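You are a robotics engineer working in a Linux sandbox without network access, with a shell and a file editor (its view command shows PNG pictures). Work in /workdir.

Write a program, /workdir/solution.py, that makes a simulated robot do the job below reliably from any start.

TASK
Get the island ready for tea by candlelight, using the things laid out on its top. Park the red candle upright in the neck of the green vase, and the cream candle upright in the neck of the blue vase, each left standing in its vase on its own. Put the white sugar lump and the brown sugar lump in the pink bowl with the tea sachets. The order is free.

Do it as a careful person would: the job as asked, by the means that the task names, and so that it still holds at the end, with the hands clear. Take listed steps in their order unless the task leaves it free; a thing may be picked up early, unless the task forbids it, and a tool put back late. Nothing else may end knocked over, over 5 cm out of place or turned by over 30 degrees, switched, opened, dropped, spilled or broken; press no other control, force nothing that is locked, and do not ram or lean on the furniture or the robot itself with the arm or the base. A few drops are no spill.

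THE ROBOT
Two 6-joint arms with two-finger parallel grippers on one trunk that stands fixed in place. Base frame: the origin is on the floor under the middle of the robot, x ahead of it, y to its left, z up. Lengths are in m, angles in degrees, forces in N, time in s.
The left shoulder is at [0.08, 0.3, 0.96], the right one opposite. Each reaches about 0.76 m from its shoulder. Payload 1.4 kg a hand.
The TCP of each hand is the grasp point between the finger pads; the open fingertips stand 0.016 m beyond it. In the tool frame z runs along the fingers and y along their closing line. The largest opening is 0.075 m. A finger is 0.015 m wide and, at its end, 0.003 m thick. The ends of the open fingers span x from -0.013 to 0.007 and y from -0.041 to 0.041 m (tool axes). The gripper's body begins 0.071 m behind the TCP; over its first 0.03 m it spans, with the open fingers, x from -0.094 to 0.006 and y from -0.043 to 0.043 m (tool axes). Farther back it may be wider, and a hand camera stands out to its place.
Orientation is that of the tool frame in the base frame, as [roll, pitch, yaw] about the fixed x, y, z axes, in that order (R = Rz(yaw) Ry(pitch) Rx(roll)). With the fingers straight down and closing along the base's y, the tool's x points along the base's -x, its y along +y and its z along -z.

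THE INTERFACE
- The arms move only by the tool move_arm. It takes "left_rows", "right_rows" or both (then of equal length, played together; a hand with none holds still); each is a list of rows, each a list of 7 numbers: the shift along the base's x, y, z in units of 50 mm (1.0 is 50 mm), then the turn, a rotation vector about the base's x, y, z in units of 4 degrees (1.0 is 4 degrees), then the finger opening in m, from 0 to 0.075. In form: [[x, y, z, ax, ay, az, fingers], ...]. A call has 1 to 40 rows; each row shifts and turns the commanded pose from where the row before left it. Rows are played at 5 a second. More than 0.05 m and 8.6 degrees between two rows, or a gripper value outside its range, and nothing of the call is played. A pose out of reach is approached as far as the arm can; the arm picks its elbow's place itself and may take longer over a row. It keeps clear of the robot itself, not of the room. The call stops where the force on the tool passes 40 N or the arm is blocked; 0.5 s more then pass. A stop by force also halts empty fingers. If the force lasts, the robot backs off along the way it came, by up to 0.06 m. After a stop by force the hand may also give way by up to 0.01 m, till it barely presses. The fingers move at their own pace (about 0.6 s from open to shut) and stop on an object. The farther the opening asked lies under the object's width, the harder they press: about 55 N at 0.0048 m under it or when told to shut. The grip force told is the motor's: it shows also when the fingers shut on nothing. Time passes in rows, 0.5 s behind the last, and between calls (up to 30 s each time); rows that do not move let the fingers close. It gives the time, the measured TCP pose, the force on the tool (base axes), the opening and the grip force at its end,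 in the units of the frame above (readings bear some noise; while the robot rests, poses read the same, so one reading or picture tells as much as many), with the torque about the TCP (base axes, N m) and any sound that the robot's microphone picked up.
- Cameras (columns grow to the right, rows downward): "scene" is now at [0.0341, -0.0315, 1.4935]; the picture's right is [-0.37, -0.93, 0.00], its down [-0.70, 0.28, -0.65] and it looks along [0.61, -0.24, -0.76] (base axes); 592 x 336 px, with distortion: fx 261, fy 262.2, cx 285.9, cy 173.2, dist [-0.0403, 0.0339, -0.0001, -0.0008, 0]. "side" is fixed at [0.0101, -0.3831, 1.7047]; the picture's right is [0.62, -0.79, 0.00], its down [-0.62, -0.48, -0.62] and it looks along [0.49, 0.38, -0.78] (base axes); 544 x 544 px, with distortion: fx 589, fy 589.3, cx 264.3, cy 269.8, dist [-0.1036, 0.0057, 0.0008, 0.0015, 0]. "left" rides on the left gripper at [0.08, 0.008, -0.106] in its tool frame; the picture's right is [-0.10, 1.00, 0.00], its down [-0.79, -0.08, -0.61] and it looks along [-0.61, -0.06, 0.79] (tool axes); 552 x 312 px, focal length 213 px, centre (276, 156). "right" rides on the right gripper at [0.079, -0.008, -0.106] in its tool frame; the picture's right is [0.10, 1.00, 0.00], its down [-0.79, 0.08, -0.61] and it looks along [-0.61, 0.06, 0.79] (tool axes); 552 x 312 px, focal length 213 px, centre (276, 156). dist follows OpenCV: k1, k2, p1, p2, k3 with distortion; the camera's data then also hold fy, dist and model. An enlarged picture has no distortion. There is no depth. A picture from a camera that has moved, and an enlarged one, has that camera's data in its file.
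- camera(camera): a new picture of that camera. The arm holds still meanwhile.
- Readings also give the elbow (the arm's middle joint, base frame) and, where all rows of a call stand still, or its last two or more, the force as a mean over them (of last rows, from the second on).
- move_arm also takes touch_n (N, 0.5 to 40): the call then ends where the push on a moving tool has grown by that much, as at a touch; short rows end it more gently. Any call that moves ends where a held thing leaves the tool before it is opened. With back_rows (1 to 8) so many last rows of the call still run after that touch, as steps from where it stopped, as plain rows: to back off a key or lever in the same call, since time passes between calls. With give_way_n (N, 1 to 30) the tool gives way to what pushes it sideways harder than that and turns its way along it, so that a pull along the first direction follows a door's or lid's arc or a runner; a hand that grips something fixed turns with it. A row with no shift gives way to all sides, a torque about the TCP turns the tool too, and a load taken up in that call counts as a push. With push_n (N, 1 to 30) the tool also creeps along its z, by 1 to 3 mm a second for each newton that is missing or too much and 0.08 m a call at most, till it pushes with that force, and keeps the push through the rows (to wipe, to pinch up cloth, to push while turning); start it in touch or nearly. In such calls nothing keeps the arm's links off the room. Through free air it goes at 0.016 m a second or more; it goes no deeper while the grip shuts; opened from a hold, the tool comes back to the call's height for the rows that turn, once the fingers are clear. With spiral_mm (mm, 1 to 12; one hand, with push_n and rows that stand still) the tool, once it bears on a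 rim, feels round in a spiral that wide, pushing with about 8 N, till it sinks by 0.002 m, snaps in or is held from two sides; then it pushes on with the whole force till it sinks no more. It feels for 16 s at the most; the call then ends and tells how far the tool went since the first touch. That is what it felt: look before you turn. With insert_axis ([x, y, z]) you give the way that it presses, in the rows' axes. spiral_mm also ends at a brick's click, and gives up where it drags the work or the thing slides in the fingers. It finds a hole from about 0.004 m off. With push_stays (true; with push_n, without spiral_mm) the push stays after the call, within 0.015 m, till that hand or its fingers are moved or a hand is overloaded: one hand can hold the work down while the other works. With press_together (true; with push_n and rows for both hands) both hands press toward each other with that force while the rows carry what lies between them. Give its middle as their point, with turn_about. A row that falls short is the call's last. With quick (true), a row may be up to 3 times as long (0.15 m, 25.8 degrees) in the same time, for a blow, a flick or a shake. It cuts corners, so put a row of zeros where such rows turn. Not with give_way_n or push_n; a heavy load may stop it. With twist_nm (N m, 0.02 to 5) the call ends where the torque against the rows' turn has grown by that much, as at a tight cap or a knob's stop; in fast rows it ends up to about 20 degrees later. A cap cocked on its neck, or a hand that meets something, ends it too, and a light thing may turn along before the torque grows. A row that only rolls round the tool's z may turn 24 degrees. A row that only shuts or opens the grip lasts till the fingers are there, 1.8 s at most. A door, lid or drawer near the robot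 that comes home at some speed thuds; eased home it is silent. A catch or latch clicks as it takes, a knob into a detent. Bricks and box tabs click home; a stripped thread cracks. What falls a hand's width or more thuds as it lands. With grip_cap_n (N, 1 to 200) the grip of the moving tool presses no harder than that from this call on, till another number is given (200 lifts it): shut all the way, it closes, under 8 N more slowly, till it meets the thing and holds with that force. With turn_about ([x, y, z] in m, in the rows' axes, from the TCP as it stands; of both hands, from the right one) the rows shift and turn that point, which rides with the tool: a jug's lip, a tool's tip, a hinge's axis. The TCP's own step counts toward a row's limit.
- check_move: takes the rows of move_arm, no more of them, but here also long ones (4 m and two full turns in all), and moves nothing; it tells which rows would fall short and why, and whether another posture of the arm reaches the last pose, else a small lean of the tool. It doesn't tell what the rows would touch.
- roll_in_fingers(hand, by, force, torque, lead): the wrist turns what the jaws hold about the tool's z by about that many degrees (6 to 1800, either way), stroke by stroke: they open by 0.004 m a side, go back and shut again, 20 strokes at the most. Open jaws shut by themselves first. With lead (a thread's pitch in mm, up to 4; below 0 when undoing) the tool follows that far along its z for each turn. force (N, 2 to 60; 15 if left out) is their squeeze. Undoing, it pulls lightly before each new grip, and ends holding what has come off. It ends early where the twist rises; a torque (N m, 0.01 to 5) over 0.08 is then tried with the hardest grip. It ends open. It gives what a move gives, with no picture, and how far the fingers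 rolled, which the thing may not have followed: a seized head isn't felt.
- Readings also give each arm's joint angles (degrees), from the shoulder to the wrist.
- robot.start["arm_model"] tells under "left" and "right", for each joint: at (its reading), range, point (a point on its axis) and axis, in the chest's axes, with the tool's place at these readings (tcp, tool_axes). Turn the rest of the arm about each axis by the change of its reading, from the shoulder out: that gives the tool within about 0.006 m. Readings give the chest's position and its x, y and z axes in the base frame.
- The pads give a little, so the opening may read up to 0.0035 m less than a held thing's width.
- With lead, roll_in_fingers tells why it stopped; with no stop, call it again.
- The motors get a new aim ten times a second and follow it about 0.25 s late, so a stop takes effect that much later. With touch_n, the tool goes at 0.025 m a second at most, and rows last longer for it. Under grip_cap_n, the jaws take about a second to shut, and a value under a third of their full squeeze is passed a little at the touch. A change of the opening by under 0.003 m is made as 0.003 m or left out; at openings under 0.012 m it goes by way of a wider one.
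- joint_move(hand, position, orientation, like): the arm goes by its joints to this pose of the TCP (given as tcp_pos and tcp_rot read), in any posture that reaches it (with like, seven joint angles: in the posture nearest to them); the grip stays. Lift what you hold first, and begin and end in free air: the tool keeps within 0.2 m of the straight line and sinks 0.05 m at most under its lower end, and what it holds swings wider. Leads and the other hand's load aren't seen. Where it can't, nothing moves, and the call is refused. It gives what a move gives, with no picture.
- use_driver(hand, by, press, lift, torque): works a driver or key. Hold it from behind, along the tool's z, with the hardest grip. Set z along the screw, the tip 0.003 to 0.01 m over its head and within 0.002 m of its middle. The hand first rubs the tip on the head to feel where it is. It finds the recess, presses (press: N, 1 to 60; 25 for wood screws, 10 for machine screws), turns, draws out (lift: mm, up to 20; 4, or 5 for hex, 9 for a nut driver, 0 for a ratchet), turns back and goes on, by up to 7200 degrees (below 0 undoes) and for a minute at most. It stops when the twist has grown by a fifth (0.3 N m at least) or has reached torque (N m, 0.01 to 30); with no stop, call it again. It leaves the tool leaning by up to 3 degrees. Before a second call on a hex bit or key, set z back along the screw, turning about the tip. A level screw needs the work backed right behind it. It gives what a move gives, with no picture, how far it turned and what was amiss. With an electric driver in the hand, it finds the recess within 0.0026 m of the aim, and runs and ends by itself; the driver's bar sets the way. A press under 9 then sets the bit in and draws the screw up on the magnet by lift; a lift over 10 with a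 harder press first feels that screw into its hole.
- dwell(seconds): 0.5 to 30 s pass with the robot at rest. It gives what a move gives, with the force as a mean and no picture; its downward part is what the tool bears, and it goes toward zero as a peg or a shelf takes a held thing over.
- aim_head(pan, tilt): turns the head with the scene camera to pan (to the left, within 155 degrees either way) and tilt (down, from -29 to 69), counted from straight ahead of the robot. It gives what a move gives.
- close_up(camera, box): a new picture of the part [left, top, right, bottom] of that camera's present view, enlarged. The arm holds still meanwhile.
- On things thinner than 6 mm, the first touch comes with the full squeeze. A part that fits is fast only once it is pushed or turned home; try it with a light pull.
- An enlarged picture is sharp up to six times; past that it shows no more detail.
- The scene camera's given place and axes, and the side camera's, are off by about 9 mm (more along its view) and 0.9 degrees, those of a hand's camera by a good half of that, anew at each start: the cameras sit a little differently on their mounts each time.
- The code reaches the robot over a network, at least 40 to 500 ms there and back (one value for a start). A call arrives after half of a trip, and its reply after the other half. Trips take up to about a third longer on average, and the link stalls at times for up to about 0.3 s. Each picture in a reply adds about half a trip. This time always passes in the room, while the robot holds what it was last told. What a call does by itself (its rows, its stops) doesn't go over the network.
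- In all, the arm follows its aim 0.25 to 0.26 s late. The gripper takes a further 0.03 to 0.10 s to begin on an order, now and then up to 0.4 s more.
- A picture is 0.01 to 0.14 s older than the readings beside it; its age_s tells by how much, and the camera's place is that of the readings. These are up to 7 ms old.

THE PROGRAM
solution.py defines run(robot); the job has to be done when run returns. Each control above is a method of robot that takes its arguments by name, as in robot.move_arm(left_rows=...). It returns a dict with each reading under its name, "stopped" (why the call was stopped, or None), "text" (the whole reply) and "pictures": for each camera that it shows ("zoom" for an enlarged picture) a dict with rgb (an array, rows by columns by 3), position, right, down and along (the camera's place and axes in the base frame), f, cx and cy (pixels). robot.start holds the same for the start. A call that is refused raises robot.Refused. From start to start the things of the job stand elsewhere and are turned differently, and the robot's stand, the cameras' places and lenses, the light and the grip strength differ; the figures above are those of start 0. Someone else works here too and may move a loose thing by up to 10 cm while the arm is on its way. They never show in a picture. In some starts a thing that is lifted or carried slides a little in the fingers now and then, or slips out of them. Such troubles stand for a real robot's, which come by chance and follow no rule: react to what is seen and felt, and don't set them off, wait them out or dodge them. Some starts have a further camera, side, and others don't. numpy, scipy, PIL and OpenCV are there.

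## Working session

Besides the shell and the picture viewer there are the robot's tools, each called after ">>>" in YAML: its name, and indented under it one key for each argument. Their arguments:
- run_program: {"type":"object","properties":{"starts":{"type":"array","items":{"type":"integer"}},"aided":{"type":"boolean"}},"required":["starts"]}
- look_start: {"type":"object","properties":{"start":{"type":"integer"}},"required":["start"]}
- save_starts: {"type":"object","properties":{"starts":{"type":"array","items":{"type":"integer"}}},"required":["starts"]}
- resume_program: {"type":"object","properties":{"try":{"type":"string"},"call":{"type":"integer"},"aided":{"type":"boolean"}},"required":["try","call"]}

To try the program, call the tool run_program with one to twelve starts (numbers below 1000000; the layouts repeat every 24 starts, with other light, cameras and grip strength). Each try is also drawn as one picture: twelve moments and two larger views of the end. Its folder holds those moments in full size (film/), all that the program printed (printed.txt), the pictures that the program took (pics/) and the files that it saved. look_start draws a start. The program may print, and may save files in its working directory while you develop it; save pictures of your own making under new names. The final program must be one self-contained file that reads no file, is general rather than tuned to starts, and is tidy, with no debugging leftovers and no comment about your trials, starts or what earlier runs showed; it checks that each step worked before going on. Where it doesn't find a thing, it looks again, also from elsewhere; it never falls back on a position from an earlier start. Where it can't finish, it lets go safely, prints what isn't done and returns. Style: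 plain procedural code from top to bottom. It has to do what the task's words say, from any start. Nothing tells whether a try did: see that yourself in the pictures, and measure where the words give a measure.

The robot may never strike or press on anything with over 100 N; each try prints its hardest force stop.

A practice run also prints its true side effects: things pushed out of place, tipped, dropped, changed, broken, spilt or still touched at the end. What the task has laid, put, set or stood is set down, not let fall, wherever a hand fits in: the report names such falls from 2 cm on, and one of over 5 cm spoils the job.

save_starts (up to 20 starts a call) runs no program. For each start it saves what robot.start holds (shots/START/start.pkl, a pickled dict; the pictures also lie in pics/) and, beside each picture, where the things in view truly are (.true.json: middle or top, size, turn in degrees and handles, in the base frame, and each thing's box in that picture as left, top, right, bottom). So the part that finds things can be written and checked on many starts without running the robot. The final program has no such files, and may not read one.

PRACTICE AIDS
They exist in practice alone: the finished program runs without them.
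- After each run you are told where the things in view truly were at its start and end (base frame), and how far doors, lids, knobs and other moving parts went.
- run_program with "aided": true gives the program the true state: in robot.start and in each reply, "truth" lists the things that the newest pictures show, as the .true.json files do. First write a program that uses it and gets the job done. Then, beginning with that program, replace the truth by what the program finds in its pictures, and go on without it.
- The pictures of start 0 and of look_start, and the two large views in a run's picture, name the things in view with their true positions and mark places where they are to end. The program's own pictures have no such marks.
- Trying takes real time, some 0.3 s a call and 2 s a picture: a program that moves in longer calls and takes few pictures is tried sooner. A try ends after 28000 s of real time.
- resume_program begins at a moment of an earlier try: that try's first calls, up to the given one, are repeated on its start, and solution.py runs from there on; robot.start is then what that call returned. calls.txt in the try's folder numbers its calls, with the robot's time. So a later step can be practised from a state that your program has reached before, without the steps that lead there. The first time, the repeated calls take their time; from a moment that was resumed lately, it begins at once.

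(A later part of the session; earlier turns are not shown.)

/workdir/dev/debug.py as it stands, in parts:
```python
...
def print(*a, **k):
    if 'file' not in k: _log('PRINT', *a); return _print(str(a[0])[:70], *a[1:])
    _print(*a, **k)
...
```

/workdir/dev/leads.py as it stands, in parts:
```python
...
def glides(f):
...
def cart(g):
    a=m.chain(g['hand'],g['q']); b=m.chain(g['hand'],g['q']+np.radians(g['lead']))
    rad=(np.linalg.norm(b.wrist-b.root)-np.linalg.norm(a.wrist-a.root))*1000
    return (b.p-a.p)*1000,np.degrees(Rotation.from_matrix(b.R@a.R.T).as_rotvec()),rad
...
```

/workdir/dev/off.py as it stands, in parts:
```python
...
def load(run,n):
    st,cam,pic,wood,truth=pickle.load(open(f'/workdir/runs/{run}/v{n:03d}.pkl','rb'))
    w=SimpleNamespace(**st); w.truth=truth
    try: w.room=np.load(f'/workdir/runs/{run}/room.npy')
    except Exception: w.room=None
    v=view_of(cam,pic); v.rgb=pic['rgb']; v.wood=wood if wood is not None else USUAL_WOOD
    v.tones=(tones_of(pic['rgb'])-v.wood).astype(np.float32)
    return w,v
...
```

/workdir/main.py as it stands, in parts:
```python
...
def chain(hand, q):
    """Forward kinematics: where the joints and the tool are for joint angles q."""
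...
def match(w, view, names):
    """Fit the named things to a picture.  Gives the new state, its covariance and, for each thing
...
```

```bash
cd /workdir && for r in 019_start237 026_start547 020_start315 026_start523; do echo == $r; python3 dev/leads.py $r | awk '{k=$2 $3 $4 $5; if (k!=p || n%6==0) print; if (k!=p) n=0; n++; p=k}' | cut -c1-190; done
```

```text
== 019_start237
1 survey left elb 92.0 lead [ 0.1  0.1 -0.5  0.2 -0.1 -0. ] P [0.8 1.  1.6] R [ 0.1 -0.2  0.1] rad 1.4 miss [-0.8 -0.7 -1.3]
3 survey right elb 67.7 lead [-0.   0.9 -4.7  2.3  0.  -0. ] P [ 6.4  0.  13.4] R [ 0.  -1.5 -0. ] rad 9.2 miss [ -0.3  -0.1 -14.3]
62 pick left white lump left elb 79.5 lead [-0.2 -0.6  0.5 -0.2 -0.3  0.1] P [-1.3  0.1  1.4] R [ 0.2 -0.4 -0.3] rad -1.2 miss [ 0.4  0.2 -3.8]
70 pick left white lump left elb 84.2 lead [-0.1  0.4  0.7 -0.6  0.2 -0.2] P [-1.3 -1.  -5.3] R [-0.   0.6  0.1] rad -1.8 miss [1.7 0.2 3.3]
81 put_in_bowl left white lump left elb 44.0 lead [ 0.   1.   0.1 -0.2 -0.4 -0.2] P [  1.2   1.  -11.7] R [-0.1  0.9  0.4] rad -0.1 miss [-0.5 -2.1  1. ]
97 pick left brown lump left elb 37.9 lead [-0.   0.5  0.3 -0.5 -0.4 -0.1] P [ 1.2  0.4 -5.7] R [0.3 0.1 0.3] rad -0.3 miss [-1.2 -1.6  1.5]
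110 put_in_bowl left brown lump left elb 44.0 lead [ 0.2  1.1 -1.1  0.4 -0.3  0.4] P [ 2.2  3.6 -5.4] R [0.5 0.4 0.3] rad 1.3 miss [-2.  -0.6 -1.4]
145 pick left cream candle left elb 54.8 lead [-1.2 -0.6  1.5 -1.4 -3.9 -1.6] P [ 0.8  0.  -0.5] R [ 2.6 -2.3  1.2] rad -2.4 miss [-1.7 -5.6 -6.8]
152 pick left cream candle left elb 59.3 lead [-0.8  0.2  0.3 -1.1 -3.6 -1.5] P [ 4.3  0.8 -1.2] R [ 2.4 -2.3  1.5] rad -0.5 miss [-3.4 -2.7 -1.3]
159 pick left cream candle left elb 60.3 lead [-0.8  0.4  0.9 -1.3 -3.6 -1.4] P [ 2.7  1.8 -5.5] R [ 2.7 -1.7  1.4] rad -1.6 miss [-0.5 -2.4 -0.2]
171 set_down left cream candle left elb 72.0 lead [-0.9 -1.1  2.  -1.9 -2.6 -1.3] P [-0.1 -0.1 -0.9] R [ 1.7 -1.8  1. ] rad -4.5 miss [ 2.1 -1.   5.9]
178 set_down left cream candle left elb 74.4 lead [-0.7  1.   1.7  0.9 -0.6 -2.5] P [-13.4  -0.7 -14.4] R [1.3 3.3 1.9] rad -3.9 miss [2.2 0.6 0.9]
198 pick left cream candle left elb 73.4 lead [-1.2  0.1  1.7 -2.  -3.8 -1.8] P [ 1.4  0.2 -6.8] R [ 2.8 -1.6  1.5] rad -3.9 miss [-1.8 -3.6 -2.5]
205 pick left cream candle left elb 75.8 lead [-1.1 -0.2  1.7 -1.7 -3.3 -1.4] P [-0.2  0.3 -4.9] R [ 2.5 -1.4  1.1] rad -4.0 miss [-0.3 -2.  -4.3]
212 pick left cream candle left elb 76.9 lead [-1.   0.5  0.6 -1.5 -3.3 -1.6] P [ 3.4 -0.5 -4.8] R [ 2.4 -1.6  1.4] rad -1.4 miss [-1.  -2.1  0.9]
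229 stand_in_vase left cream candle left elb 87.2 lead [ 0.9  1.3 -4.   4.9  1.4 -1.2] P [-2.   1.9  2.5] R [-1.1  2.2 -0.4] rad 10.5 miss [ 3.6  0.4 -1.1]
237 stand_in_vase left cream candle left elb 99.3 lead [ 0.9  0.9 -4.1  4.4  1.8 -0.7] P [-1.9  1.1  9.2] R [-0.8  1.2 -0.8] rad 12.3 miss [ 2.8  0.3 -5.4]
245 stand_in_vase left cream candle left elb 110.6 lead [ 0.8  0.4 -3.7  4.3  1.6 -0.8] P [-1.9  0.9 10.6] R [-0.9  1.  -0.7] rad 12.3 miss [ 2.3  0.4 -3.5]
253 stand_in_vase left cream candle left elb 122.8 lead [ 0.9  0.7 -3.2  4.3  1.6 -1. ] P [1.5 1.2 4.6] R [-1.   1.8 -0.6] rad 11.6 miss [ 1.5 -0.3  1.9]
261 stand_in_vase left cream candle left elb 129.3 lead [ 1.1  0.1 -2.9  4.6  2.  -0.8] P [0.5 1.8 4.9] R [-0.8  1.8 -0.8] rad 10.9 miss [2.3 0.  4.3]
275 pick right red candle right elb 40.8 lead [-0.4  2.1 -4.9  2.  -0.9 -0.8] P [6.5 1.9 5.8] R [ 0.8 -0.6  0.8] rad 4.7 miss [ -6.2  -5.1 -16.8]
282 pick right red candle right elb 41.1 lead [-0.6  2.1 -4.5  2.  -0.6 -0.4] P [ 7.2 -0.8  3.3] R [ 0.5 -0.2  0.1] rad 4.4 miss [-4.8 -2.9 -9.8]
289 pick right red candle right elb 40.9 lead [-0.5  3.  -3.8  0.8 -0.3 -0.6] P [ 8.6  0.1 -8.1] R [-0.1 -0.1  0.2] rad 3.7 miss [ 0.  -0.4 -1.1]
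299 set_down right red candle right elb 46.0 lead [-0.7  0.5 -2.4 -0.  -0.4 -0.8] P [10.1  0.9 10.2] R [ 1.2 -1.4  0.2] rad 2.9 miss [-2.4 -1.1 -5.2]
306 set_down right red candle right elb 48.6 lead [-0.8  0.5 -2.7  0.7  0.  -0.5] P [10.5 -1.6 10.9] R [ 0.8 -1.2 -0.4] rad 3.5 miss [-0.3  0.5  1.7]
319 pick left red candle left elb 72.8 lead [-1.3 -1.4  2.2 -1.9 -3.5 -1.8] P [-0.5  0.4  0.2] R [ 2.2 -2.8  0.8] rad -5.0 miss [-0.9 -2.5 -7.2]
326 pick left red candle left elb 76.3 lead [-1.  -0.4  1.3 -1.  -3.5 -1.5] P [ 0.2  2.5 -2. ] R [ 2.7 -1.9  0.8] rad -3.1 miss [-1.5 -2.6 -0.6]
333 pick left red candle left elb 77.6 lead [-0.9 -0.3  1.4 -1.5 -3.4 -1.3] P [ 1.7  2.3 -3.2] R [ 2.5 -2.1  0.7] rad -3.4 miss [-0.3 -2.3 -1.8]
350 stand_in_vase left red candle left elb 47.9 lead [ 0.5  2.8 -7.3  7.   1.2 -0.9] P [ 2.3  0.8 -0. ] R [ 0.1  2.6 -0.8] rad 8.6 miss [  5.5  -3.2 -17.8]
358 stand_in_vase left red candle left elb 56.5 lead [ 0.4  0.4 -6.1  6.1  0.9 -0.9] P [-4.8  3.1 21.4] R [-0.7  0.6 -0.6] rad 9.3 miss [  5.5  -0.4 -19.5]
366 stand_in_vase left red candle left elb 59.5 lead [ 0.4  1.9 -6.1  6.4  1.1 -0.7] P [2.3 0.1 3.7] R [ 0.1  2.3 -0.7] rad 10.0 miss [  3.2  -1.6 -16.4]
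374 stand_in_vase left red candle left elb 67.4 lead [ 0.5  0.8 -4.2  5.5  1.3 -0.8] P [1.4 1.  4. ] R [-0.1  2.2 -0.8] rad 8.2 miss [ 1.7 -0.6 -3.6]
382 stand_in_vase left red candle left elb 71.6 lead [ 0.3 -0.6 -3.6  5.3  0.6 -0.8] P [-1.7  1.8 15.5] R [-0.4  1.3 -0.3] rad 7.6 miss [ 1.8 -0.2  0.5]
== 026_start547
1 survey left elb 92.1 lead [ 0.1  0.  -0.5  0.2  0.1  0.1] P [0.9 0.5 2. ] R [-0.  -0.3 -0. ] rad 1.4 miss [-0.5 -0.7 -1.7]
3 survey right elb 67.0 lead [-0.   1.3 -4.2  2.4  0.  -0. ] P [ 4.6 -0.   9.5] R [-0.  -0.5 -0. ] rad 8.2 miss [ -0.2   0.3 -10.4]
62 pick left white lump left elb 72.3 lead [-0.1  0.7  0.1 -0.4 -0.3 -0.2] P [ 1.  -0.5 -5.1] R [0.4 0.2 0.1] rad -0.2 miss [-1.7 -0.9  1.4]
70 pick left white lump left elb 75.6 lead [ 0.1 -0.3  0.2 -0.1 -0.1  0.2] P [0.3 1.2 1.2] R [ 0.  -0.2 -0.1] rad -0.5 miss [ 3.6 -1.9  5.8]
81 put_in_bowl left white lump left elb 39.6 lead [ 0.4  1.2 -1.2 -0.4  0.1  0.2] P [ 3.8  5.  -3.2] R [ 0.2 -0.4  0.2] rad 1.2 miss [-1.6 -0.2 -2.9]
97 pick left cream candle left elb 73.0 lead [-0.2  0.5  0.5 -0.4 -0.2  0.1] P [-0.9 -0.4 -5.5] R [ 0.5  0.4 -0.3] rad -1.1 miss [ 0.1 -0.5  0.6]
118 stand_in_vase left cream candle left elb 91.0 lead [ 0.1 -0.3 -0.3 -0.8  0.1  0.1] P [-0.9  0.6  7.9] R [ 0.  -1.4 -0. ] rad 0.8 miss [ 1.6  0.8 -3.8]
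130 stand_in_vase left cream candle left elb 126.3 lead [ 0.3  0.1 -0.2 -1.   0.4  0. ] P [1.7 1.  5.1] R [-0.1 -1.1 -0.1] rad 0.7 miss [-1.6 -0.7  4.6]
148 pick right brown lump right elb 39.6 lead [-0.2  4.1 -8.2  4.5 -0.2 -0.5] P [5.6 0.2 0.7] R [-0.4  0.5  0.3] rad 7.0 miss [ -9.1   0.8 -16.1]
155 pick right brown lump right elb 37.5 lead [-0.2  3.6 -5.8  2.9  0.  -0.3] P [ 4.6 -0.8 -6.3] R [-0.5  0.7  0. ] rad 4.7 miss [-6.5 -4.6 -9. ]
162 pick right brown lump right elb 36.9 lead [-0.   4.4 -5.7  2.6 -0.3 -0.5] P [  3.8   2.  -15. ] R [-0.6  1.3  0.6] rad 4.5 miss [-7.2 -3.2 -0.6]
170 set_down right brown lump right elb 66.0 lead [-0.5  1.3 -3.3  1.9 -0.7 -0.6] P [5.9 2.4 5.2] R [ 0.3 -0.   0.4] rad 6.3 miss [-4.7 -1.4  3.9]
178 set_down right brown lump right elb 65.7 lead [-0.6 -0.3 -3.4  2.4 -0.8 -0.6] P [ 5.   0.2 20.2] R [ 1.3 -0.6  0.4] rad 6.5 miss [  0.2  -1.1 -15.8]
188 pick left brown lump left elb 91.3 lead [-0.   0.6  0.   0.2 -0.2  0. ] P [-0.7  0.9 -2.9] R [0.4 0.7 0. ] rad 0.0 miss [-0.6 -0.1  0.1]
200 put_in_bowl left brown lump left elb 38.7 lead [ 0.1  1.5 -2.7  1.7 -0.1  0.4] P [ 1.8  2.  -2.3] R [0.3 0.4 0. ] rad 2.5 miss [ 0.2  2.3 -1.3]
209 put_in_bowl left brown lump left elb 46.3 lead [  0.5   4.3 -12.1   9.8   0.6   0.2] P [ 0.3  4.4 11.7] R [-0.3  1.9 -0.1] rad 12.5 miss [ -2.1  -4.3 -23. ]
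219 pick right red candle right elb 47.3 lead [-0.1  3.2 -6.3  3.5 -0.3 -0.3] P [4.9 3.1 1.1] R [-0.2  0.3  0.3] rad 7.4 miss [ -7.5  -3.9 -15.3]
226 pick right red candle right elb 46.3 lead [-0.4  2.7 -4.6  2.1 -0.3 -0.4] P [ 6.8  0.5 -2.1] R [-0.1  0.1  0.1] rad 5.4 miss [ -4.6  -2.7 -10.5]
233 pick right red candle right elb 45.6 lead [-0.3  3.  -3.8  1.5  0.1 -0.4] P [ 6.3 -0.1 -9.2] R [-0.7  0.4 -0. ] rad 4.4 miss [-1.  -0.7 -1.2]
243 set_down right red candle right elb 48.7 lead [-0.4  1.6 -3.3  2.7 -0.  -0.5] P [ 3.4 -3.  -0.3] R [-1.   0.5 -0. ] rad 4.3 miss [-2.7  1.8 -7.8]
251 set_down right red candle right elb 48.0 lead [-0.4  0.6 -5.4  3.3 -0.6 -0.3] P [ 4.1  1.  21.3] R [ 1.3 -0.7  0.2] rad 6.6 miss [ -2.6  -4.6 -20.1]
262 pick left red candle left elb 74.4 lead [-1.1 -0.5  0.6 -0.8 -2.9 -2.3] P [ 0.9 -1.   0.9] R [ 2.  -2.2  1.3] rad -1.4 miss [-1.7 -0.5 -6.6]
270 pick left red candle left elb 79.1 lead [-0.7  0.5 -0.2 -0.2 -2.8 -2.1] P [ 2.4  0.9 -1.8] R [ 2.3 -1.4  1.5] rad 0.5 miss [-1.  -1.   0.8]
285 stand_in_vase left red candle left elb 47.7 lead [ 0.7  2.3 -6.4  5.8  0.9 -1.6] P [2.1 3.7 3.2] R [-0.9  2.1 -0.3] rad 7.6 miss [  6.2  -3.1 -19.7]
293 stand_in_vase left red candle left elb 55.3 lead [ 0.6  0.3 -5.8  5.2  1.6 -1.4] P [-4.5  2.8 23.8] R [-1.4  0.1 -1. ] rad 8.6 miss [  6.4  -1.5 -25.2]
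301 stand_in_vase left red candle left elb 56.2 lead [ 0.8  2.1 -6.1  5.5  1.6 -1.4] P [3.7 2.6 4.9] R [-0.9  1.9 -0.7] rad 9.3 miss [  2.6  -1.  -18.3]
309 stand_in_vase left red candle left elb 63.5 lead [ 0.4  0.8 -4.5  4.9  1.1 -1. ] P [1.  0.4 9. ] R [-0.6  1.5 -0.6] rad 8.2 miss [ 1.5  0.7 -9.3]
317 stand_in_vase left red candle left elb 67.7 lead [ 0.5 -0.6 -3.5  4.9  1.5 -1.2] P [-2.1  1.4 16.5] R [-1.   1.2 -0.9] rad 6.9 miss [ 1.6 -0.6 -0.4]
== 020_start315
1 survey left elb 66.2 lead [ 0.1  1.1 -3.3  3.  -0.   0.1] P [-1.1  0.7  7.8] R [0.  0.8 0. ] rad 6.4 miss [ 2.8 -0.5 -8. ]
3 survey right elb 92.5 lead [-0.1  0.3 -0.8  0.5  0.  -0.1] P [ 0.9 -0.8  2.1] R [ 0.  0. -0.] rad 2.3 miss [-0.7  0.5 -2.2]
62 pick right white lump right elb 82.2 lead [ 0.1  0.6  0.2 -0.3 -0.   0.2] P [-0.7  0.8 -5.9] R [-0.3  0.4 -0.1] rad -0.5 miss [-1.2  1.7  2.8]
76 put_in_bowl right white lump right elb 37.0 lead [ 0.2  0.5 -0.2 -0.9  0.2 -0.2] P [ 1.9  2.4 -1.1] R [-0.1 -0.7  0.1] rad 0.2 miss [-1.3 -1.2 -2.3]
91 pick right brown lump right elb 80.5 lead [ 0.3  0.6 -0.1  0.1 -0.   0.3] P [-0.6  2.  -3. ] R [-0.1  0.6  0. ] rad 0.2 miss [-1.3  2.5 -0.4]
99 pick right brown lump right elb 84.7 lead [ 0.  -0.6  1.  -0.7  0.   0.2] P [-1.4 -0.2 -0.8] R [ 0.1 -0.3 -0.2] rad -2.6 miss [0.7 1.4 4.3]
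107 put_in_bowl right brown lump right elb 35.3 lead [ 0.1  0.2  1.  -1.5  0.4 -0.2] P [ 1.8  0.4 -5. ] R [-0.2 -0.4 -0.2] rad -0.9 miss [-0.8  0.6 -1.6]
123 pick right red candle right elb 63.3 lead [ 0.5  0.9 -0.3  0.3  0.4  0.4] P [-1.2  2.8 -5.4] R [-0.6  0.7  0. ] rad 0.6 miss [-1.8  0.7  0.1]
131 pick right red candle right elb 66.3 lead [ 0.1 -0.4  0.2 -0.2 -0.1  0.2] P [-0.2  1.2  2.2] R [ 0.3 -0.3 -0.1] rad -0.4 miss [0.9 1.6 7.5]
145 set_down right red candle right elb 92.7 lead [ 0.6 -0.7  0.2  0.   0.5  0.8] P [0.4 2.6 3.2] R [-0.6 -0.6 -0.2] rad -0.6 miss [-0.4  0.6  1. ]
158 pick right red candle right elb 93.4 lead [ 0.6  0.6  0.1  0.  -0.3  0.1] P [-0.8  3.9 -3.2] R [0.2 0.7 0.5] rad -0.3 miss [-1.6  0.6  1.3]
167 pick right red candle right elb 88.1 lead [ 0.3 -0.7 -1.1  0.7  0.4  0.4] P [1.5 0.8 7.8] R [-0.3 -1.2 -0.1] rad 3.0 miss [ -2.6  -0.7 -10.4]
181 stand_in_vase right red candle right elb 79.5 lead [ 0.3 -0.8  0.  -1.5  0.4  0.2] P [-2.3  1.4 12.8] R [ 0.4 -2.3 -0.1] rad 0.0 miss [ 3.6  1.  -6.4]
195 stand_in_vase right red candle right elb 121.0 lead [ 0.6  0.3 -0.  -1.2  0.7 -0. ] P [1.8 3.3 2.4] R [ 0.  -0.9 -0.1] rad -0.0 miss [-0.3  0.   1.3]
225 pick left cream candle left elb 46.5 lead [ 0.5  1.8 -4.1  2.6  0.3  0.2] P [4.3 1.3 3. ] R [0.2 0.4 0.2] rad 4.9 miss [ -6.4   0.1 -14. ]
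232 pick left cream candle left elb 48.9 lead [ 0.4  0.6 -3.7  2.8  0.3  0.1] P [ 2.7  1.7 11.4] R [-0.3 -0.   0.2] rad 4.8 miss [-0.9  1.9 -3.9]
240 pick left cream candle left elb 42.8 lead [-0.2  0.6 -5.9  3.6 -0.5 -0.1] P [ 1.  -2.  22.8] R [-1.  -1.5  0.1] rad 6.0 miss [ -0.4   7.2 -23.2]
249 set_down left cream candle left elb 36.0 lead [-0.2  0.8 -1.4  3.1 -0.  -0. ] P [-5.8  5.2 -6.2] R [ 2.1  1.3 -0.2] rad 1.2 miss [ 3.3 -3.7 -8.2]
256 set_down left cream candle left elb 41.0 lead [ 0.   3.1 -3.5  3.5 -0.3  0.2] P [ -1.1   3.7 -17.2] R [2.8 1.4 0.1] rad 3.5 miss [ 0.2 -0.8  2.4]
269 pick right cream candle right elb 88.7 lead [ 0.8  0.6 -0.1  0.1  0.6  0.1] P [-0.9  2.5 -2.5] R [-0.8  0.3  0.7] rad 0.3 miss [-1.2  1.5  1.2]
277 pick right cream candle right elb 93.8 lead [ 0.1  0.1  0.1  0.  -0.3  0.4] P [-1.1  1.4 -0.9] R [ 0.2  0.3 -0.3] rad -0.3 miss [-0.3  0.5 -1.6]
292 stand_in_vase right cream candle right elb 46.2 lead [ 0.4 -0.2 -1.6 -0.1  0.8  0.4] P [-3.1  0.4 14.8] R [ 1.3 -1.4 -0.5] rad 2.0 miss [ 5.6  4.1 -7.1]
300 stand_in_vase right cream candle right elb 59.8 lead [ 0.5 -1.1 -0.7 -0.8  0.5  0.3] P [-5.4  1.  19.6] R [ 1.6 -2.  -0. ] rad 1.2 miss [ 1.6  0.4 -3.3]
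310 stand_in_vase right cream candle right elb 80.0 lead [ 0.2  0.4 -0.3 -0.8  0.1  0.2] P [1.4 3.3 1.6] R [ 0.5 -0.5  0.1] rad 0.7 miss [0.  1.5 0.1]
== 026_start523
1 survey left elb 92.3 lead [ 0.1  0.1 -0.8  0.4 -0.   0.1] P [1.1 0.8 2.8] R [ 0.1 -0.3  0. ] rad 2.3 miss [-1.1 -0.9 -2.7]
3 survey right elb 66.8 lead [-0.1  1.  -3.8  2.2  0.   0.1] P [ 3.9 -0.5  9.6] R [ 0.  -0.6 -0.2] rad 7.4 miss [  1.3   0.6 -10.7]
62 pick left white lump left elb 71.2 lead [-0.4  0.7  0.3 -0.3 -0.6 -0.4] P [-0.7 -1.2 -6.1] R [0.8 0.4 0.1] rad -0.7 miss [ 1.2 -2.3  1.6]
76 put_in_bowl left white lump left elb 39.6 lead [ 0.3  1.   0.5 -0.7  0.1  0.5] P [  1.5   3.8 -13.1] R [ 0.4  0.8 -0. ] rad -0.5 miss [-2.  -1.5  6.2]
84 put_in_bowl left white lump left elb 37.3 lead [-0.2 -0.   1.4 -0.9 -0.1 -0.2] P [-0.3 -2.3 -7.8] R [-0.2  0.5 -0. ] rad -1.3 miss [1.3 0.4 2.2]
99 pick left cream candle left elb 73.0 lead [-0.3  0.3  0.6 -0.4 -0.3  0.3] P [-1.3 -0.4 -4.6] R [ 0.6  0.3 -0.5] rad -1.3 miss [-1.  -0.4 -0.6]
121 stand_in_vase left cream candle left elb 93.6 lead [ 0.  -0.7  0.5 -1.5  0.3 -0.4] P [-1.9 -1.1  7.1] R [-0.5 -1.7 -0.3] rad -1.4 miss [-1.2  0.5 -2.3]
135 stand_in_vase left cream candle left elb 132.6 lead [-0.4  0.1  0.5 -1.3 -0.6  0.3] P [ 0.5 -1.1  0.4] R [ 0.3 -0.7  0.2] rad -1.9 miss [0.1 0.7 1. ]
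148 pick right brown lump right elb 42.5 lead [ 0.1  2.6 -5.8  3.3  0.3  0.1] P [4.  1.8 3.8] R [-0.2  0.  -0.2] rad 5.8 miss [ -7.2  -0.6 -18.8]
155 pick right brown lump right elb 42.2 lead [-0.3  3.6 -6.1  3.7 -0.  -0.1] P [ 4.  -2.1 -5.9] R [-0.5  1.1 -0.2] rad 6.0 miss [-5.8 -1.  -9.4]
162 pick right brown lump right elb 41.0 lead [-0.7  4.2 -5.4  2.8  0.3 -0.4] P [  5.8  -7.4 -15. ] R [-1.   1.4 -0.6] rad 5.2 miss [-6.6 -2.1 -0.7]
171 set_down right brown lump right elb 67.3 lead [-0.4  0.9 -2.4  1.8 -0.9 -0.2] P [2.6 1.  3.6] R [0.1 0.6 0.4] rad 4.8 miss [-1.5  0.8 10.5]
188 pick left brown lump left elb 88.2 lead [-0.1  0.4  0.3 -0.2 -0.4 -0.2] P [-0.4  0.6 -3.4] R [0.5 0.4 0.1] rad -0.8 miss [-2.1 -0.8 -1.3]
201 put_in_bowl left brown lump left elb 36.8 lead [-0.3  0.9  0.2 -0.4 -0.5  0. ] P [  1.8  -2.  -10.8] R [0.1 0.7 0.1] rad -0.2 miss [-2.   4.1  2.6]
217 pick right red candle right elb 44.5 lead [-0.1  2.9 -5.3  3.  -0.6 -0.4] P [ 3.   2.7 -1.4] R [-0.1  0.6  0.6] rad 5.8 miss [ -5.1  -4.1 -12.3]
224 pick right red candle right elb 44.3 lead [-0.2  2.4 -4.6  2.7 -0.1 -0. ] P [ 3.7  0.5 -0.4] R [-0.2  0.5 -0.1] rad 5.1 miss [-4.7 -2.2 -9. ]
231 pick right red candle right elb 44.3 lead [-0.2  3.4 -4.4  1.4  0.  -0.5] P [ 7.   2.1 -9.4] R [-0.5  0.1  0.2] rad 4.8 miss [-2.5 -1.9 -1.1]
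243 set_down right red candle right elb 47.7 lead [-0.4  1.5 -3.   1.2 -0.   0.2] P [6.  0.9 1.7] R [ 0.3 -0.1 -0.6] rad 3.8 miss [-4.8 -1.7 -6. ]
251 set_down right red candle right elb 46.6 lead [-0.4  0.1 -4.2  2.6 -0.5 -0.1] P [ 3.4 -0.1 20. ] R [ 1.3 -0.7 -0. ] rad 5.0 miss [ -1.6  -4.3 -15.8]
262 pick left red candle left elb 73.6 lead [-0.4  0.2  0.5 -0.7  0.   0.2] P [-0.4 -2.6 -3.5] R [ 0.   0.  -0.6] rad -1.1 miss [-0.8 -1.1 -0. ]
270 pick left red candle left elb 77.9 lead [ 0.2  0.3  0.6 -0.8  0.1 -0. ] P [ 0.9  0.7 -4.6] R [-0.   0.1  0.2] rad -1.4 miss [ 1.1 -2.4  7.6]
287 stand_in_vase left red candle left elb 44.0 lead [ 0.1 -0.8 -0.5 -1.  -0.1 -0.3] P [-3.7  2.5 17.2] R [-1.  -2.1  0.2] rad 0.6 miss [  4.1  -0.9 -12.3]
297 stand_in_vase left red candle left elb 50.8 lead [-0.2  0.6 -0.7 -0.5 -0.5  0. ] P [ 2.1 -1.7  1.2] R [-0.2 -0.6  0.3] rad 1.0 miss [ 0.4  0.5 -0.3]
```

```bash
cd /workdir && grep -E "^\[c(10[4-9]|11[0-9]) " runs/019_start237/log.txt | grep -E "move|glide|plan_bowl" | cut -c1-200; echo; grep -E "^\[c(19[6-9]|20[0-9]) " runs/026_start547/log.txt | grep -E "move|glide|plan_bowl" | cut -c1-200; echo;  grep -E "^\[c(25[5-9]) " runs/020_start315/log.txt | grep -E "move|glide|plan_bowl" | cut -c1-200; grep -E "^\[c(1|2|3|4) " runs/026_start547/log.txt | cut -c1-200; python3 - <<'EOF'
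import pickle
s=pickle.load(open('/workdir/shots/0/start.pkl','rb'))
for j in s['arm_model']['left']['joints'] if 'joints' in s['arm_model']['left'] else s['arm_model']['left']: print(j)
EOF
```

```text
[c104 t244 cpu14]    move left 10 q [32.9, 53.8, 0.0, 34.0, 51.6, 108.0, 21.3] F [-0.8, 1.0, -2.4] w 0.0149 60.3   
[c104 t244 cpu14]    glide asked [ 0.5 -4.1 -5.2  9.1  0.3  0.4] miss [  0.2   0.4 -18. ] dq [-0.   1.4  0.9 -0.5 -0.3 -0.3] lead [ 0.2 -0.8 -0.7  0.3  0.1  0.2]
[c104 t244 cpu14]   plan_bowl left [ -4.7 -12.7  72.9] [-1.8 27.1 11.2] 0.00
[c105 t251 cpu16]    move left 21 q [17.6, 38.7, 0.0, 45.5, 24.0, 86.0, -14.7] F [-6.4, 1.3, -4.4] w 0.0149 60.4   
[c106 t256 cpu16]    move left 20 q [-1.0, 48.4, 0.0, 41.6, 23.1, 86.6, -12.0] F [-2.1, 0.0, 0.1] w 0.0149 60.2   
[c110 t261 cpu16]    move left 11 q [-1.2, 51.5, 0.0, 44.0, 18.7, 86.9, -12.0] F [-8.9, -0.1, -1.6] w 0.0149 59.6   
[c110 t261 cpu16]    glide asked [ 0.3  3.3  2.  -4.6 -0.3  0.7] miss [-2.  -0.6 -1.4] dq [-0.  -0.4  0.9 -0.1 -0.1 -0.6] lead [ 0.2  1.1 -1.1  0.4 -0.3  0.4]
[c113 t265 cpu16]    move left 6 q [-1.2, 54.3, 0.0, 42.5, 16.5, 86.9, -13.0] F [11.8, 0.1, 4.1] w 0.0149 60.0   
[c113 t265 cpu16]    glide asked [-0.2  2.2 -0.4 -2.2 -0.   0.6] miss [2.4 3.2 2. ] dq [ 0.2  0.5 -1.  -0.  -0.   0.4] lead [ 0.   0.4  0.2  0.3 -0.3  0.1]
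[c114 t267 cpu16]    move left 4 q [-0.9, 54.4, 0.0, 42.6, 16.3, 87.1, -12.9] F [3.9, 0.2, 1.6] w 0.0149 60.0   
[c114 t267 cpu16]    glide asked [-0.2 -0.5  1.   0.   0.  -0.4] miss [2.7 0.1 1.6] dq [-0.1  0.4 -0.7 -0.4 -0.3  0.3] lead [ 0.1 -0.   0.9  0.7 -0.  -0.2]
[c115 t268 cpu16]    move left 3 q [-1.0, 53.9, 0.0, 43.8, 15.3, 86.8, -12.7] F [1.8, -0.8, -0.3] w 0.0149 59.9   
[c115 t268 cpu16]    glide asked [ 0.1 -0.4  0.7  0.4  0.3 -0.3] miss [ 2.6 -0.3  1.3] dq [-0.  -0.   0.5 -1.4  0.   0.1] lead [ 0.1 -0.   0.4  2.1 -0.  -0.3]
[c116 t270 cpu16]    move left 4 q [-1.0, 53.8, 0.0, 43.7, 15.8, 86.8, -12.6] F [7.0, 0.0, 0.9] w 0.0149 60.2   
[c116 t270 cpu16]    glide asked [ 0.   0.  -0.5  1.4 -0.  -0.1] miss [1.3 0.4 1.6] dq [ 0.1 -0.2  0.5 -0.9  0.1  0. ] lead [ 0.1  0.2 -0.1  3.1 -0.1 -0.3]
[c117 t272 cpu16]    move left 5 q [-1.1, 53.7, 0.0, 43.8, 15.0, 86.7, -12.6] F [0.9, 0.3, 0.3] w 0.0249 0.0  ['left hand out of reach, approached as far as the arm can: row 1 (row 1: the arm is stret
[c118 t274 cpu16]    move left 9 q [-1.2, 46.4, 0.0, 51.3, 16.8, 86.7, -12.6] F [2.3, -1.6, -0.7] w 0.0249 0.0   
[c118 t274 cpu16]    glide asked [ 0.1 -4.7 -2.1  8.2  0.   0.1] miss [ -4.8   0.1 -24.1] dq [ 0.  -2.6  9.7 -6.5  0.   0.1] lead [ 0.   2.7 -9.8  9.  -0.2 -0.3]
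[c119 t282 cpu16]    move left 33 q [-67.2, -18.2, 0.0, 78.6, 67.9, 92.0, 0.7] F [-0.3, 2.0, 3.2] w 0.0249 0.0   

[c196 t421 cpu32]    move left 23 q [-6.7, 52.8, 0.0, 38.2, 24.7, 67.8, -13.2] F [0.6, 0.1, 1.4] w 0.015 51.1   
[c200 t425 cpu32]    move left 9 q [-6.6, 56.4, 0.0, 38.7, 20.4, 68.5, -13.7] F [3.1, 1.4, 1.3] w 0.015 51.3   
[c200 t425 cpu32]    glide asked [-0.3  3.4  0.4 -4.1 -0.7  0.4] miss [ 0.2  2.3 -1.3] dq [ 0.2 -0.2  0.8 -0.8 -0.   0.1] lead [ 0.1  1.5 -2.7  1.7 -0.1  0.4]
[c203 t428 cpu32]    move left 6 q [-6.3, 57.4, 0.0, 38.9, 18.9, 68.7, -13.7] F [-7.9, -1.0, -0.1] w 0.015 50.9   
[c203 t428 cpu32]    glide asked [-0.4  1.5  0.4 -2.  -0.3 -0.2] miss [-1.9  1.8  5.1] dq [ 0.2 -0.8  0.5  0.2  0.1  0.2] lead [-0.2  1.8 -2.2  0.9 -0.3  0.2]
[c204 t429 cpu32]    move left 4 q [-6.2, 58.6, 0.0, 37.5, 18.4, 68.7, -13.6] F [-6.5, -0.8, 0.6] w 0.015 51.3   
[c204 t429 cpu32]    glide asked [-0.2  0.8 -0.5 -0.2 -0.1 -0.2] miss [3.1 0.5 3.5] dq [-0.   0.5 -1.  -0.4 -0.1  0.1] lead [-0.2  1.3 -1.2  1.2 -0.2  0.1]
[c205 t431 cpu33]    move left 4 q [-6.1, 58.6, 0.0, 37.9, 17.9, 68.7, -13.6] F [5.1, 1.4, 2.2] w 0.015 50.8   
[c205 t431 cpu33]    glide asked [ 0.  -0.5  1.   0.4  0.1 -0.1] miss [ 3.2 -0.3  2. ] dq [-0.   0.5 -0.7 -0.7  0.1  0.2] lead [-0.1  0.9 -0.5  1.9 -0.3 -0.1]
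[c206 t432 cpu33]    move left 4 q [-6.1, 57.9, 0.0, 39.4, 17.1, 68.9, -13.5] F [8.6, 1.0, 3.2] w 0.015 50.9   
[c206 t432 cpu33]    glide asked [ 0.  -0.5  0.7  0.7 -0.1 -0.2] miss [ 2.3 -0.6  1.4] dq [-0.1 -0.4  1.2 -1.9 -0.3 -0. ] lead [ 0.   1.2 -1.7  3.8 -0.  -0. ]
[c207 t434 cpu33]    move left 4 q [-6.1, 57.9, 0.0, 38.6, 18.5, 68.9, -13.5] F [-7.3, -0.4, -0.3] w 0.015 50.4   
[c207 t434 cpu33]    glide asked [ 0.1  0.4 -1.2  1.9  0.3  0. ] miss [ 0.3 -0.4  2.6] dq [-0.1 -0.3  0.2 -0.3 -0.2 -0. ] lead [ 0.1  1.5 -1.9  2.8  0.2 -0. ]
[c208 t436 cpu33]    move left 5 q [-6.2, 57.9, 0.0, 38.6, 18.1, 68.8, -13.5] F [-0.2, -0.8, 0.2] w 0.0248 0.0  ['left hand out of reach, approached as far as the arm can: row 1 (row 1: the arm is str
[c209 t438 cpu33]    move left 8 q [-6.5, 51.1, 0.0, 46.3, 18.5, 68.5, -13.5] F [-0.7, -1.2, -2.0] w 0.0248 0.2   
[c209 t438 cpu33]    glide asked [ 0.8 -4.1 -2.5  7.6  0.8  0.3] miss [ -2.1  -4.3 -23. ] dq [-0.5 -2.8 10.3 -7.3 -0.6 -0.3] lead [  0.5   4.3 -12.1   9.8   0.6   0.2]

[c255 t591 cpu54]    move left 6 q [57.8, 55.2, 0.0, 41.2, 39.6, 93.8, -7.2] F [-4.4, 6.9, 0.2] w 0.0192 58.5   
[c255 t591 cpu54]    glide asked [ 0.   0.1  1.1 -1.6 -0.4 -0. ] miss [-0.5 -1.2  2.8] dq [-0.  -0.7  1.  -0.9  0.3  0.1] lead [ 0.1  2.4 -3.5  3.4  0.   0.3]
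[c256 t593 cpu54]    move left 4 q [57.8, 55.4, 0.0, 41.0, 39.7, 93.8, -7.2] F [-3.6, 6.1, 0.9] w 0.0192 57.7   
[c256 t593 cpu54]    glide asked [ 0.   0.7 -1.   0.9 -0.3 -0.1] miss [ 0.2 -0.8  2.4] dq [ 0.1 -0.7  1.  -1.   0.3  0.1] lead [ 0.   3.1 -3.5  3.5 -0.3  0.2]
[c257 t595 cpu54]    move left 5 q [57.8, 55.3, 0.0, 40.8, 39.7, 93.8, -7.2] F [0.7, 0.0, -0.4] w 0.0443 0.0  ["left hand out of reach, approached as far as the arm can: row 1 (row 1: the arm can't ta
[c258 t598 cpu54]    move left 10 q [57.8, 47.4, 0.0, 49.5, 39.2, 93.8, -7.2] F [3.5, -6.1, 1.8] w 0.0443 0.0   
[c258 t598 cpu54]    glide asked [-0.2 -4.6 -4.2  9.1 -0.1 -0.2] miss [ -0.    2.4 -30. ] dq [ 0.2 -3.3 12.8 -9.6  0.1  0.2] lead [ -0.1   5.7 -15.4  12.1  -0.4  -0.1]
[c1 t6 cpu0]    move left 25 q [-15.3, 3.7, 0.0, 92.1, 84.2, 90.4, -15.9] F [-1.5, 0.0, -1.8] w 0.0749 0.0   
[c1 t6 cpu0]    glide asked [ -0.   -3.6 -27.3  30.9  -0.   -0. ] miss [-0.5 -0.7 -1.7] dq [-0.1 -0.   0.5 -0.2 -0.1 -0.1] lead [ 0.1  0.  -0.5  0.2  0.1  0.1]
[c1 t6 cpu1] route left to [ 70. -15.  75.  75.   0.   0.] clear [ 13.7  18.4  41.6  78.4 104.1  93.7  76.6  60.3  53.5] min 14 cpu 0.8
[c2 t11 cpu1]    move left 20 q [-69.7, -14.7, 0.0, 74.8, 75.3, 90.3, 0.0] F [0.6, 2.0, 2.3] w 0.0749 0.0   
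[c3 t16 cpu1]    move right 26 q [-0.3, 25.1, 0.0, 67.0, 87.6, 90.2, -0.3] F [-2.1, 0.3, -1.6] w 0.0749 0.1  ['right hand out of reach, approached as far as the arm can: row 21 (row 21: joint 4 at its
[c3 t16 cpu1]    glide asked [  0.   -0.5 -30.5  31.    0.    0. ] miss [ -0.2   0.3 -10.4] dq [ 0.1 -1.3  4.2 -3.4 -0.  -0. ] lead [-0.   1.3 -4.2  2.4  0.  -0. ]
[c3 t16 cpu2] route right to [-70. -15.  75.  75.   0.   0.] clear [-36.9 -28.   21.9  65.1  55.8  94.7  83.9  61.7  53.5] min -37 cpu 0.8
[c4 t24 cpu2]    move right 29 q [-71.2, -16.3, 0.0, 78.3, 73.7, 89.1, -0.7] F [1.1, -1.1, 2.7] w 0.0749 0.0   
at
range
point
axis
slides
tcp
tool_axes
```

```bash
cd /workdir && grep -h "out of reach" runs/0{15,16,19,20,26,28}_*/log.txt | grep -v "^\[c[13] " | cut -c1-420 | head -40; grep -h "out of reach" runs/0{15,16,19,20,26,28}_*/log.txt | grep "^\[c[13] " | cut -c1-420 | head -3;  python3 - <<'EOF'
import pickle
s=pickle.load(open('/workdir/shots/0/start.pkl','rb'))
print(s['arm_model']['left']['range'])
EOF
```

```text
[c117 t272 cpu16]    move left 5 q [-1.1, 53.7, 0.0, 43.8, 15.0, 86.7, -12.6] F [0.9, 0.3, 0.3] w 0.0249 0.0  ['left hand out of reach, approached as far as the arm can: row 1 (row 1: the arm is stretched; short by 0.0 m and 3.0 degrees)'] 
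[c257 t595 cpu54]    move left 5 q [57.8, 55.3, 0.0, 40.8, 39.7, 93.8, -7.2] F [0.7, 0.0, -0.4] w 0.0443 0.0  ["left hand out of reach, approached as far as the arm can: row 1 (row 1: the arm can't take that pose from this posture; short by 0.0 m and 3.0 degrees)"] 
[c208 t436 cpu33]    move left 5 q [-6.2, 57.9, 0.0, 38.6, 18.1, 68.8, -13.5] F [-0.2, -0.8, 0.2] w 0.0248 0.0  ['left hand out of reach, approached as far as the arm can: row 1 (row 1: the arm is stretched; short by 0.0 m and 3.0 degrees)'] 
[c1 t5 cpu0]    move left 26 q [0.1, 25.1, 0.0, 66.4, 87.7, 89.6, -0.3] F [-3.2, -0.5, -1.8] w 0.075 0.1  ['left hand out of reach, approached as far as the arm can: row 21 (row 21: joint 4 at its end (1 is at the shoulder); short by 0.005 m and 0.0 degrees)'] 
[c1 t5 cpu0]    move left 25 q [0.2, 25.4, 0.0, 66.9, 87.7, 90.6, -0.3] F [0.3, -0.8, -0.9] w 0.0749 0.2  ['left hand out of reach, approached as far as the arm can: row 20 (row 20: joint 4 at its end (1 is at the shoulder); short by 0.005 m and 0.0 degrees)'] 
[c1 t5 cpu0]    move left 26 q [-0.4, 25.1, 0.0, 66.4, 87.0, 89.6, -0.3] F [-2.2, -0.6, -2.1] w 0.075 0.1  ['left hand out of reach, approached as far as the arm can: row 21 (row 21: joint 4 at its end (1 is at the shoulder); short by 0.004 m and 0.0 degrees)'] 
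[[-148.0, 173.0], [-88.0, 118.0], [0.0, 0.0], [2.0, 175.0], [-88.0, 88.0], [2.0, 178.0], [-118.0, 118.0]]
```

```bash
cd /workdir
cat > dev/settles.py <<'EOF'
import sys; sys.path.insert(0,'/workdir/dev')
from leads import *
pat=sys.argv[1] if len(sys.argv)>1 else '0(15|16|19|20|26|28)_'
rows=[]
for f in sorted(glob.glob('/workdir/runs/0*/log.txt')):
    run=f.split('/')[-2]
    if not re.match(pat,run): continue
    G=list(glides(f)); groups=[]
    for g in G:
        if groups and g['c']==groups[-1][-1]['c']+1 and g['step']==groups[-1][-1]['step']: groups[-1].append(g)
        else: groups.append([g])
    for grp in groups:
        if grp[0]['step']=='survey': continue
        sat=max(abs(g['lead']).max() for g in grp)>2.6
        ms=[];fs=[]
        for g in grp:
            a=m.chain(g['hand'],g['q']-np.radians(g['dq'])); b=m.chain(g['hand'],g['q'])
            r=Rotation.from_matrix(b.R@a.R.T).as_rotvec()
            ms.append(np.linalg.norm(g['miss'])); fs.append(np.linalg.norm((g['miss']+np.cross(r,[0,0,-175]))[:2]))
        P=max(np.linalg.norm(cart(g)[0]) for g in grp); R=max(np.linalg.norm(cart(g)[1]) for g in grp)
        rows.append(dict(run=run,c=grp[0]['c'],step=grp[0]['step'].split()[0],sat=sat,ms=ms,fs=fs,P=P,R=R,L=max(abs(g['lead']).max() for g in grp)))
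for step in ('pick','set_down','put_in_bowl','stand_in_vase'):
    for sat in (False,True):
        r=[x for x in rows if x['step']==step and x['sat']==sat]
        if not r: continue
        print(step,'sat' if sat else 'ok ',len(r),'tries',np.bincount([len(x['ms']) for x in r])[1:],'P',np.percentile([x['P'] for x in r],[50,99,100]),'R',np.percentile([x['R'] for x in r],[50,99,100]))
        for k in (1,2,4):
            v=[x['ms'][k] for x in r if len(x['ms'])>k]
            if v: print('    miss after try',k+1,len(v),np.percentile(v,[50,90,99,100]))
        if step=='stand_in_vase':
            v=[x['fs'][-1] for x in r if len(x['ms'])>1]; print('    foot',np.percentile(v,[50,90,99,100]))
print([(x['run'],x['c'],x['step'],np.round(x['ms']).tolist()) for x in rows if not x['sat'] and len(x['ms'])>2 and max(x['ms'][2:])>10])
EOF
python3 dev/settles.py
```

```text
pick ok  1452 tries [823 340 135  65  89] P [ 5.  12.5 16.4] R [0.7 1.7 3.4]
    miss after try 2 629 [ 2.   4.6  8.  10.7]
    miss after try 3 289 [2.1 4.3 7.  8.2]
    miss after try 5 89 [1.8 2.9 4.1 5.3]
pick sat 91 tries [24  5  6  3 53] P [13.1 27.2 27.4] R [1.3 3.9 3.9]
    miss after try 2 67 [ 7.5 17.9 21.2 21.6]
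    miss after try 3 62 [ 7.4 19.4 21.9 22.8]
    miss after try 5 53 [ 9.4 19.5 22.1 22.7]
set_down ok  315 tries [185 106  17   4   3] P [ 4.1 16.2 21.3] R [0.7 1.9 4. ]
    miss after try 2 130 [2.3 3.8 5.5 5.7]
    miss after try 3 24 [2.  3.7 4.5 4.6]
    miss after try 5 3 [1.8 3.5 3.9 4. ]
set_down sat 41 tries [22  6  0  0 13] P [19.9 44.2 47.9] R [1.5 5.1 5.4]
    miss after try 2 19 [ 8.2 13.4 20.3 21.5]
    miss after try 3 13 [ 7.2  9.1 13.7 14.4]
    miss after try 5 13 [ 6.8  7.6 11.9 12.5]
put_in_bowl ok  356 tries [224  68  31  10  23] P [ 9.1 17.7 18.8] R [0.6 1.5 2.2]
    miss after try 2 132 [ 2.8  5.6  9.8 14.3]
    miss after try 3 64 [ 2.9  6.8 10.2 11.5]
    miss after try 5 23 [3.9 7.  7.9 7.9]
put_in_bowl sat 7 tries [4 0 0 1 2] P [14.3 26.1 26.7] R [2.  4.2 4.2]
    miss after try 2 3 [3.8 4.5 4.7 4.7]
    miss after try 3 3 [3.8 4.2 4.3 4.3]
    miss after try 5 2 [3.4 4.  4.1 4.1]
stand_in_vase ok  706 tries [370 216  84  21  15] P [ 8.9 21.6 25.8] R [1.6 2.8 3.2]
    miss after try 2 336 [2.1 5.  7.8 9.8]
    miss after try 3 120 [1.9 4.3 7.5 9.7]
    miss after try 5 15 [2.2 3.7 4.4 4.5]
    foot [1.  1.8 2.8 3.5]
stand_in_vase sat 26 tries [ 5  0  2  0 19] P [10.5 26.  26.2] R [2.2 3.5 3.6]
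    miss after try 2 21 [ 6.1 20.3 25.  26. ]
    miss after try 3 21 [ 6.2 18.7 23.6 24.5]
    miss after try 5 19 [ 7.4 18.6 24.  24.7]
    foot [4.4 6.  7.  7.2]
[('026_start527', 83, 'put_in_bowl', [8.0, 6.0, 11.0, 9.0, 3.0])]
```

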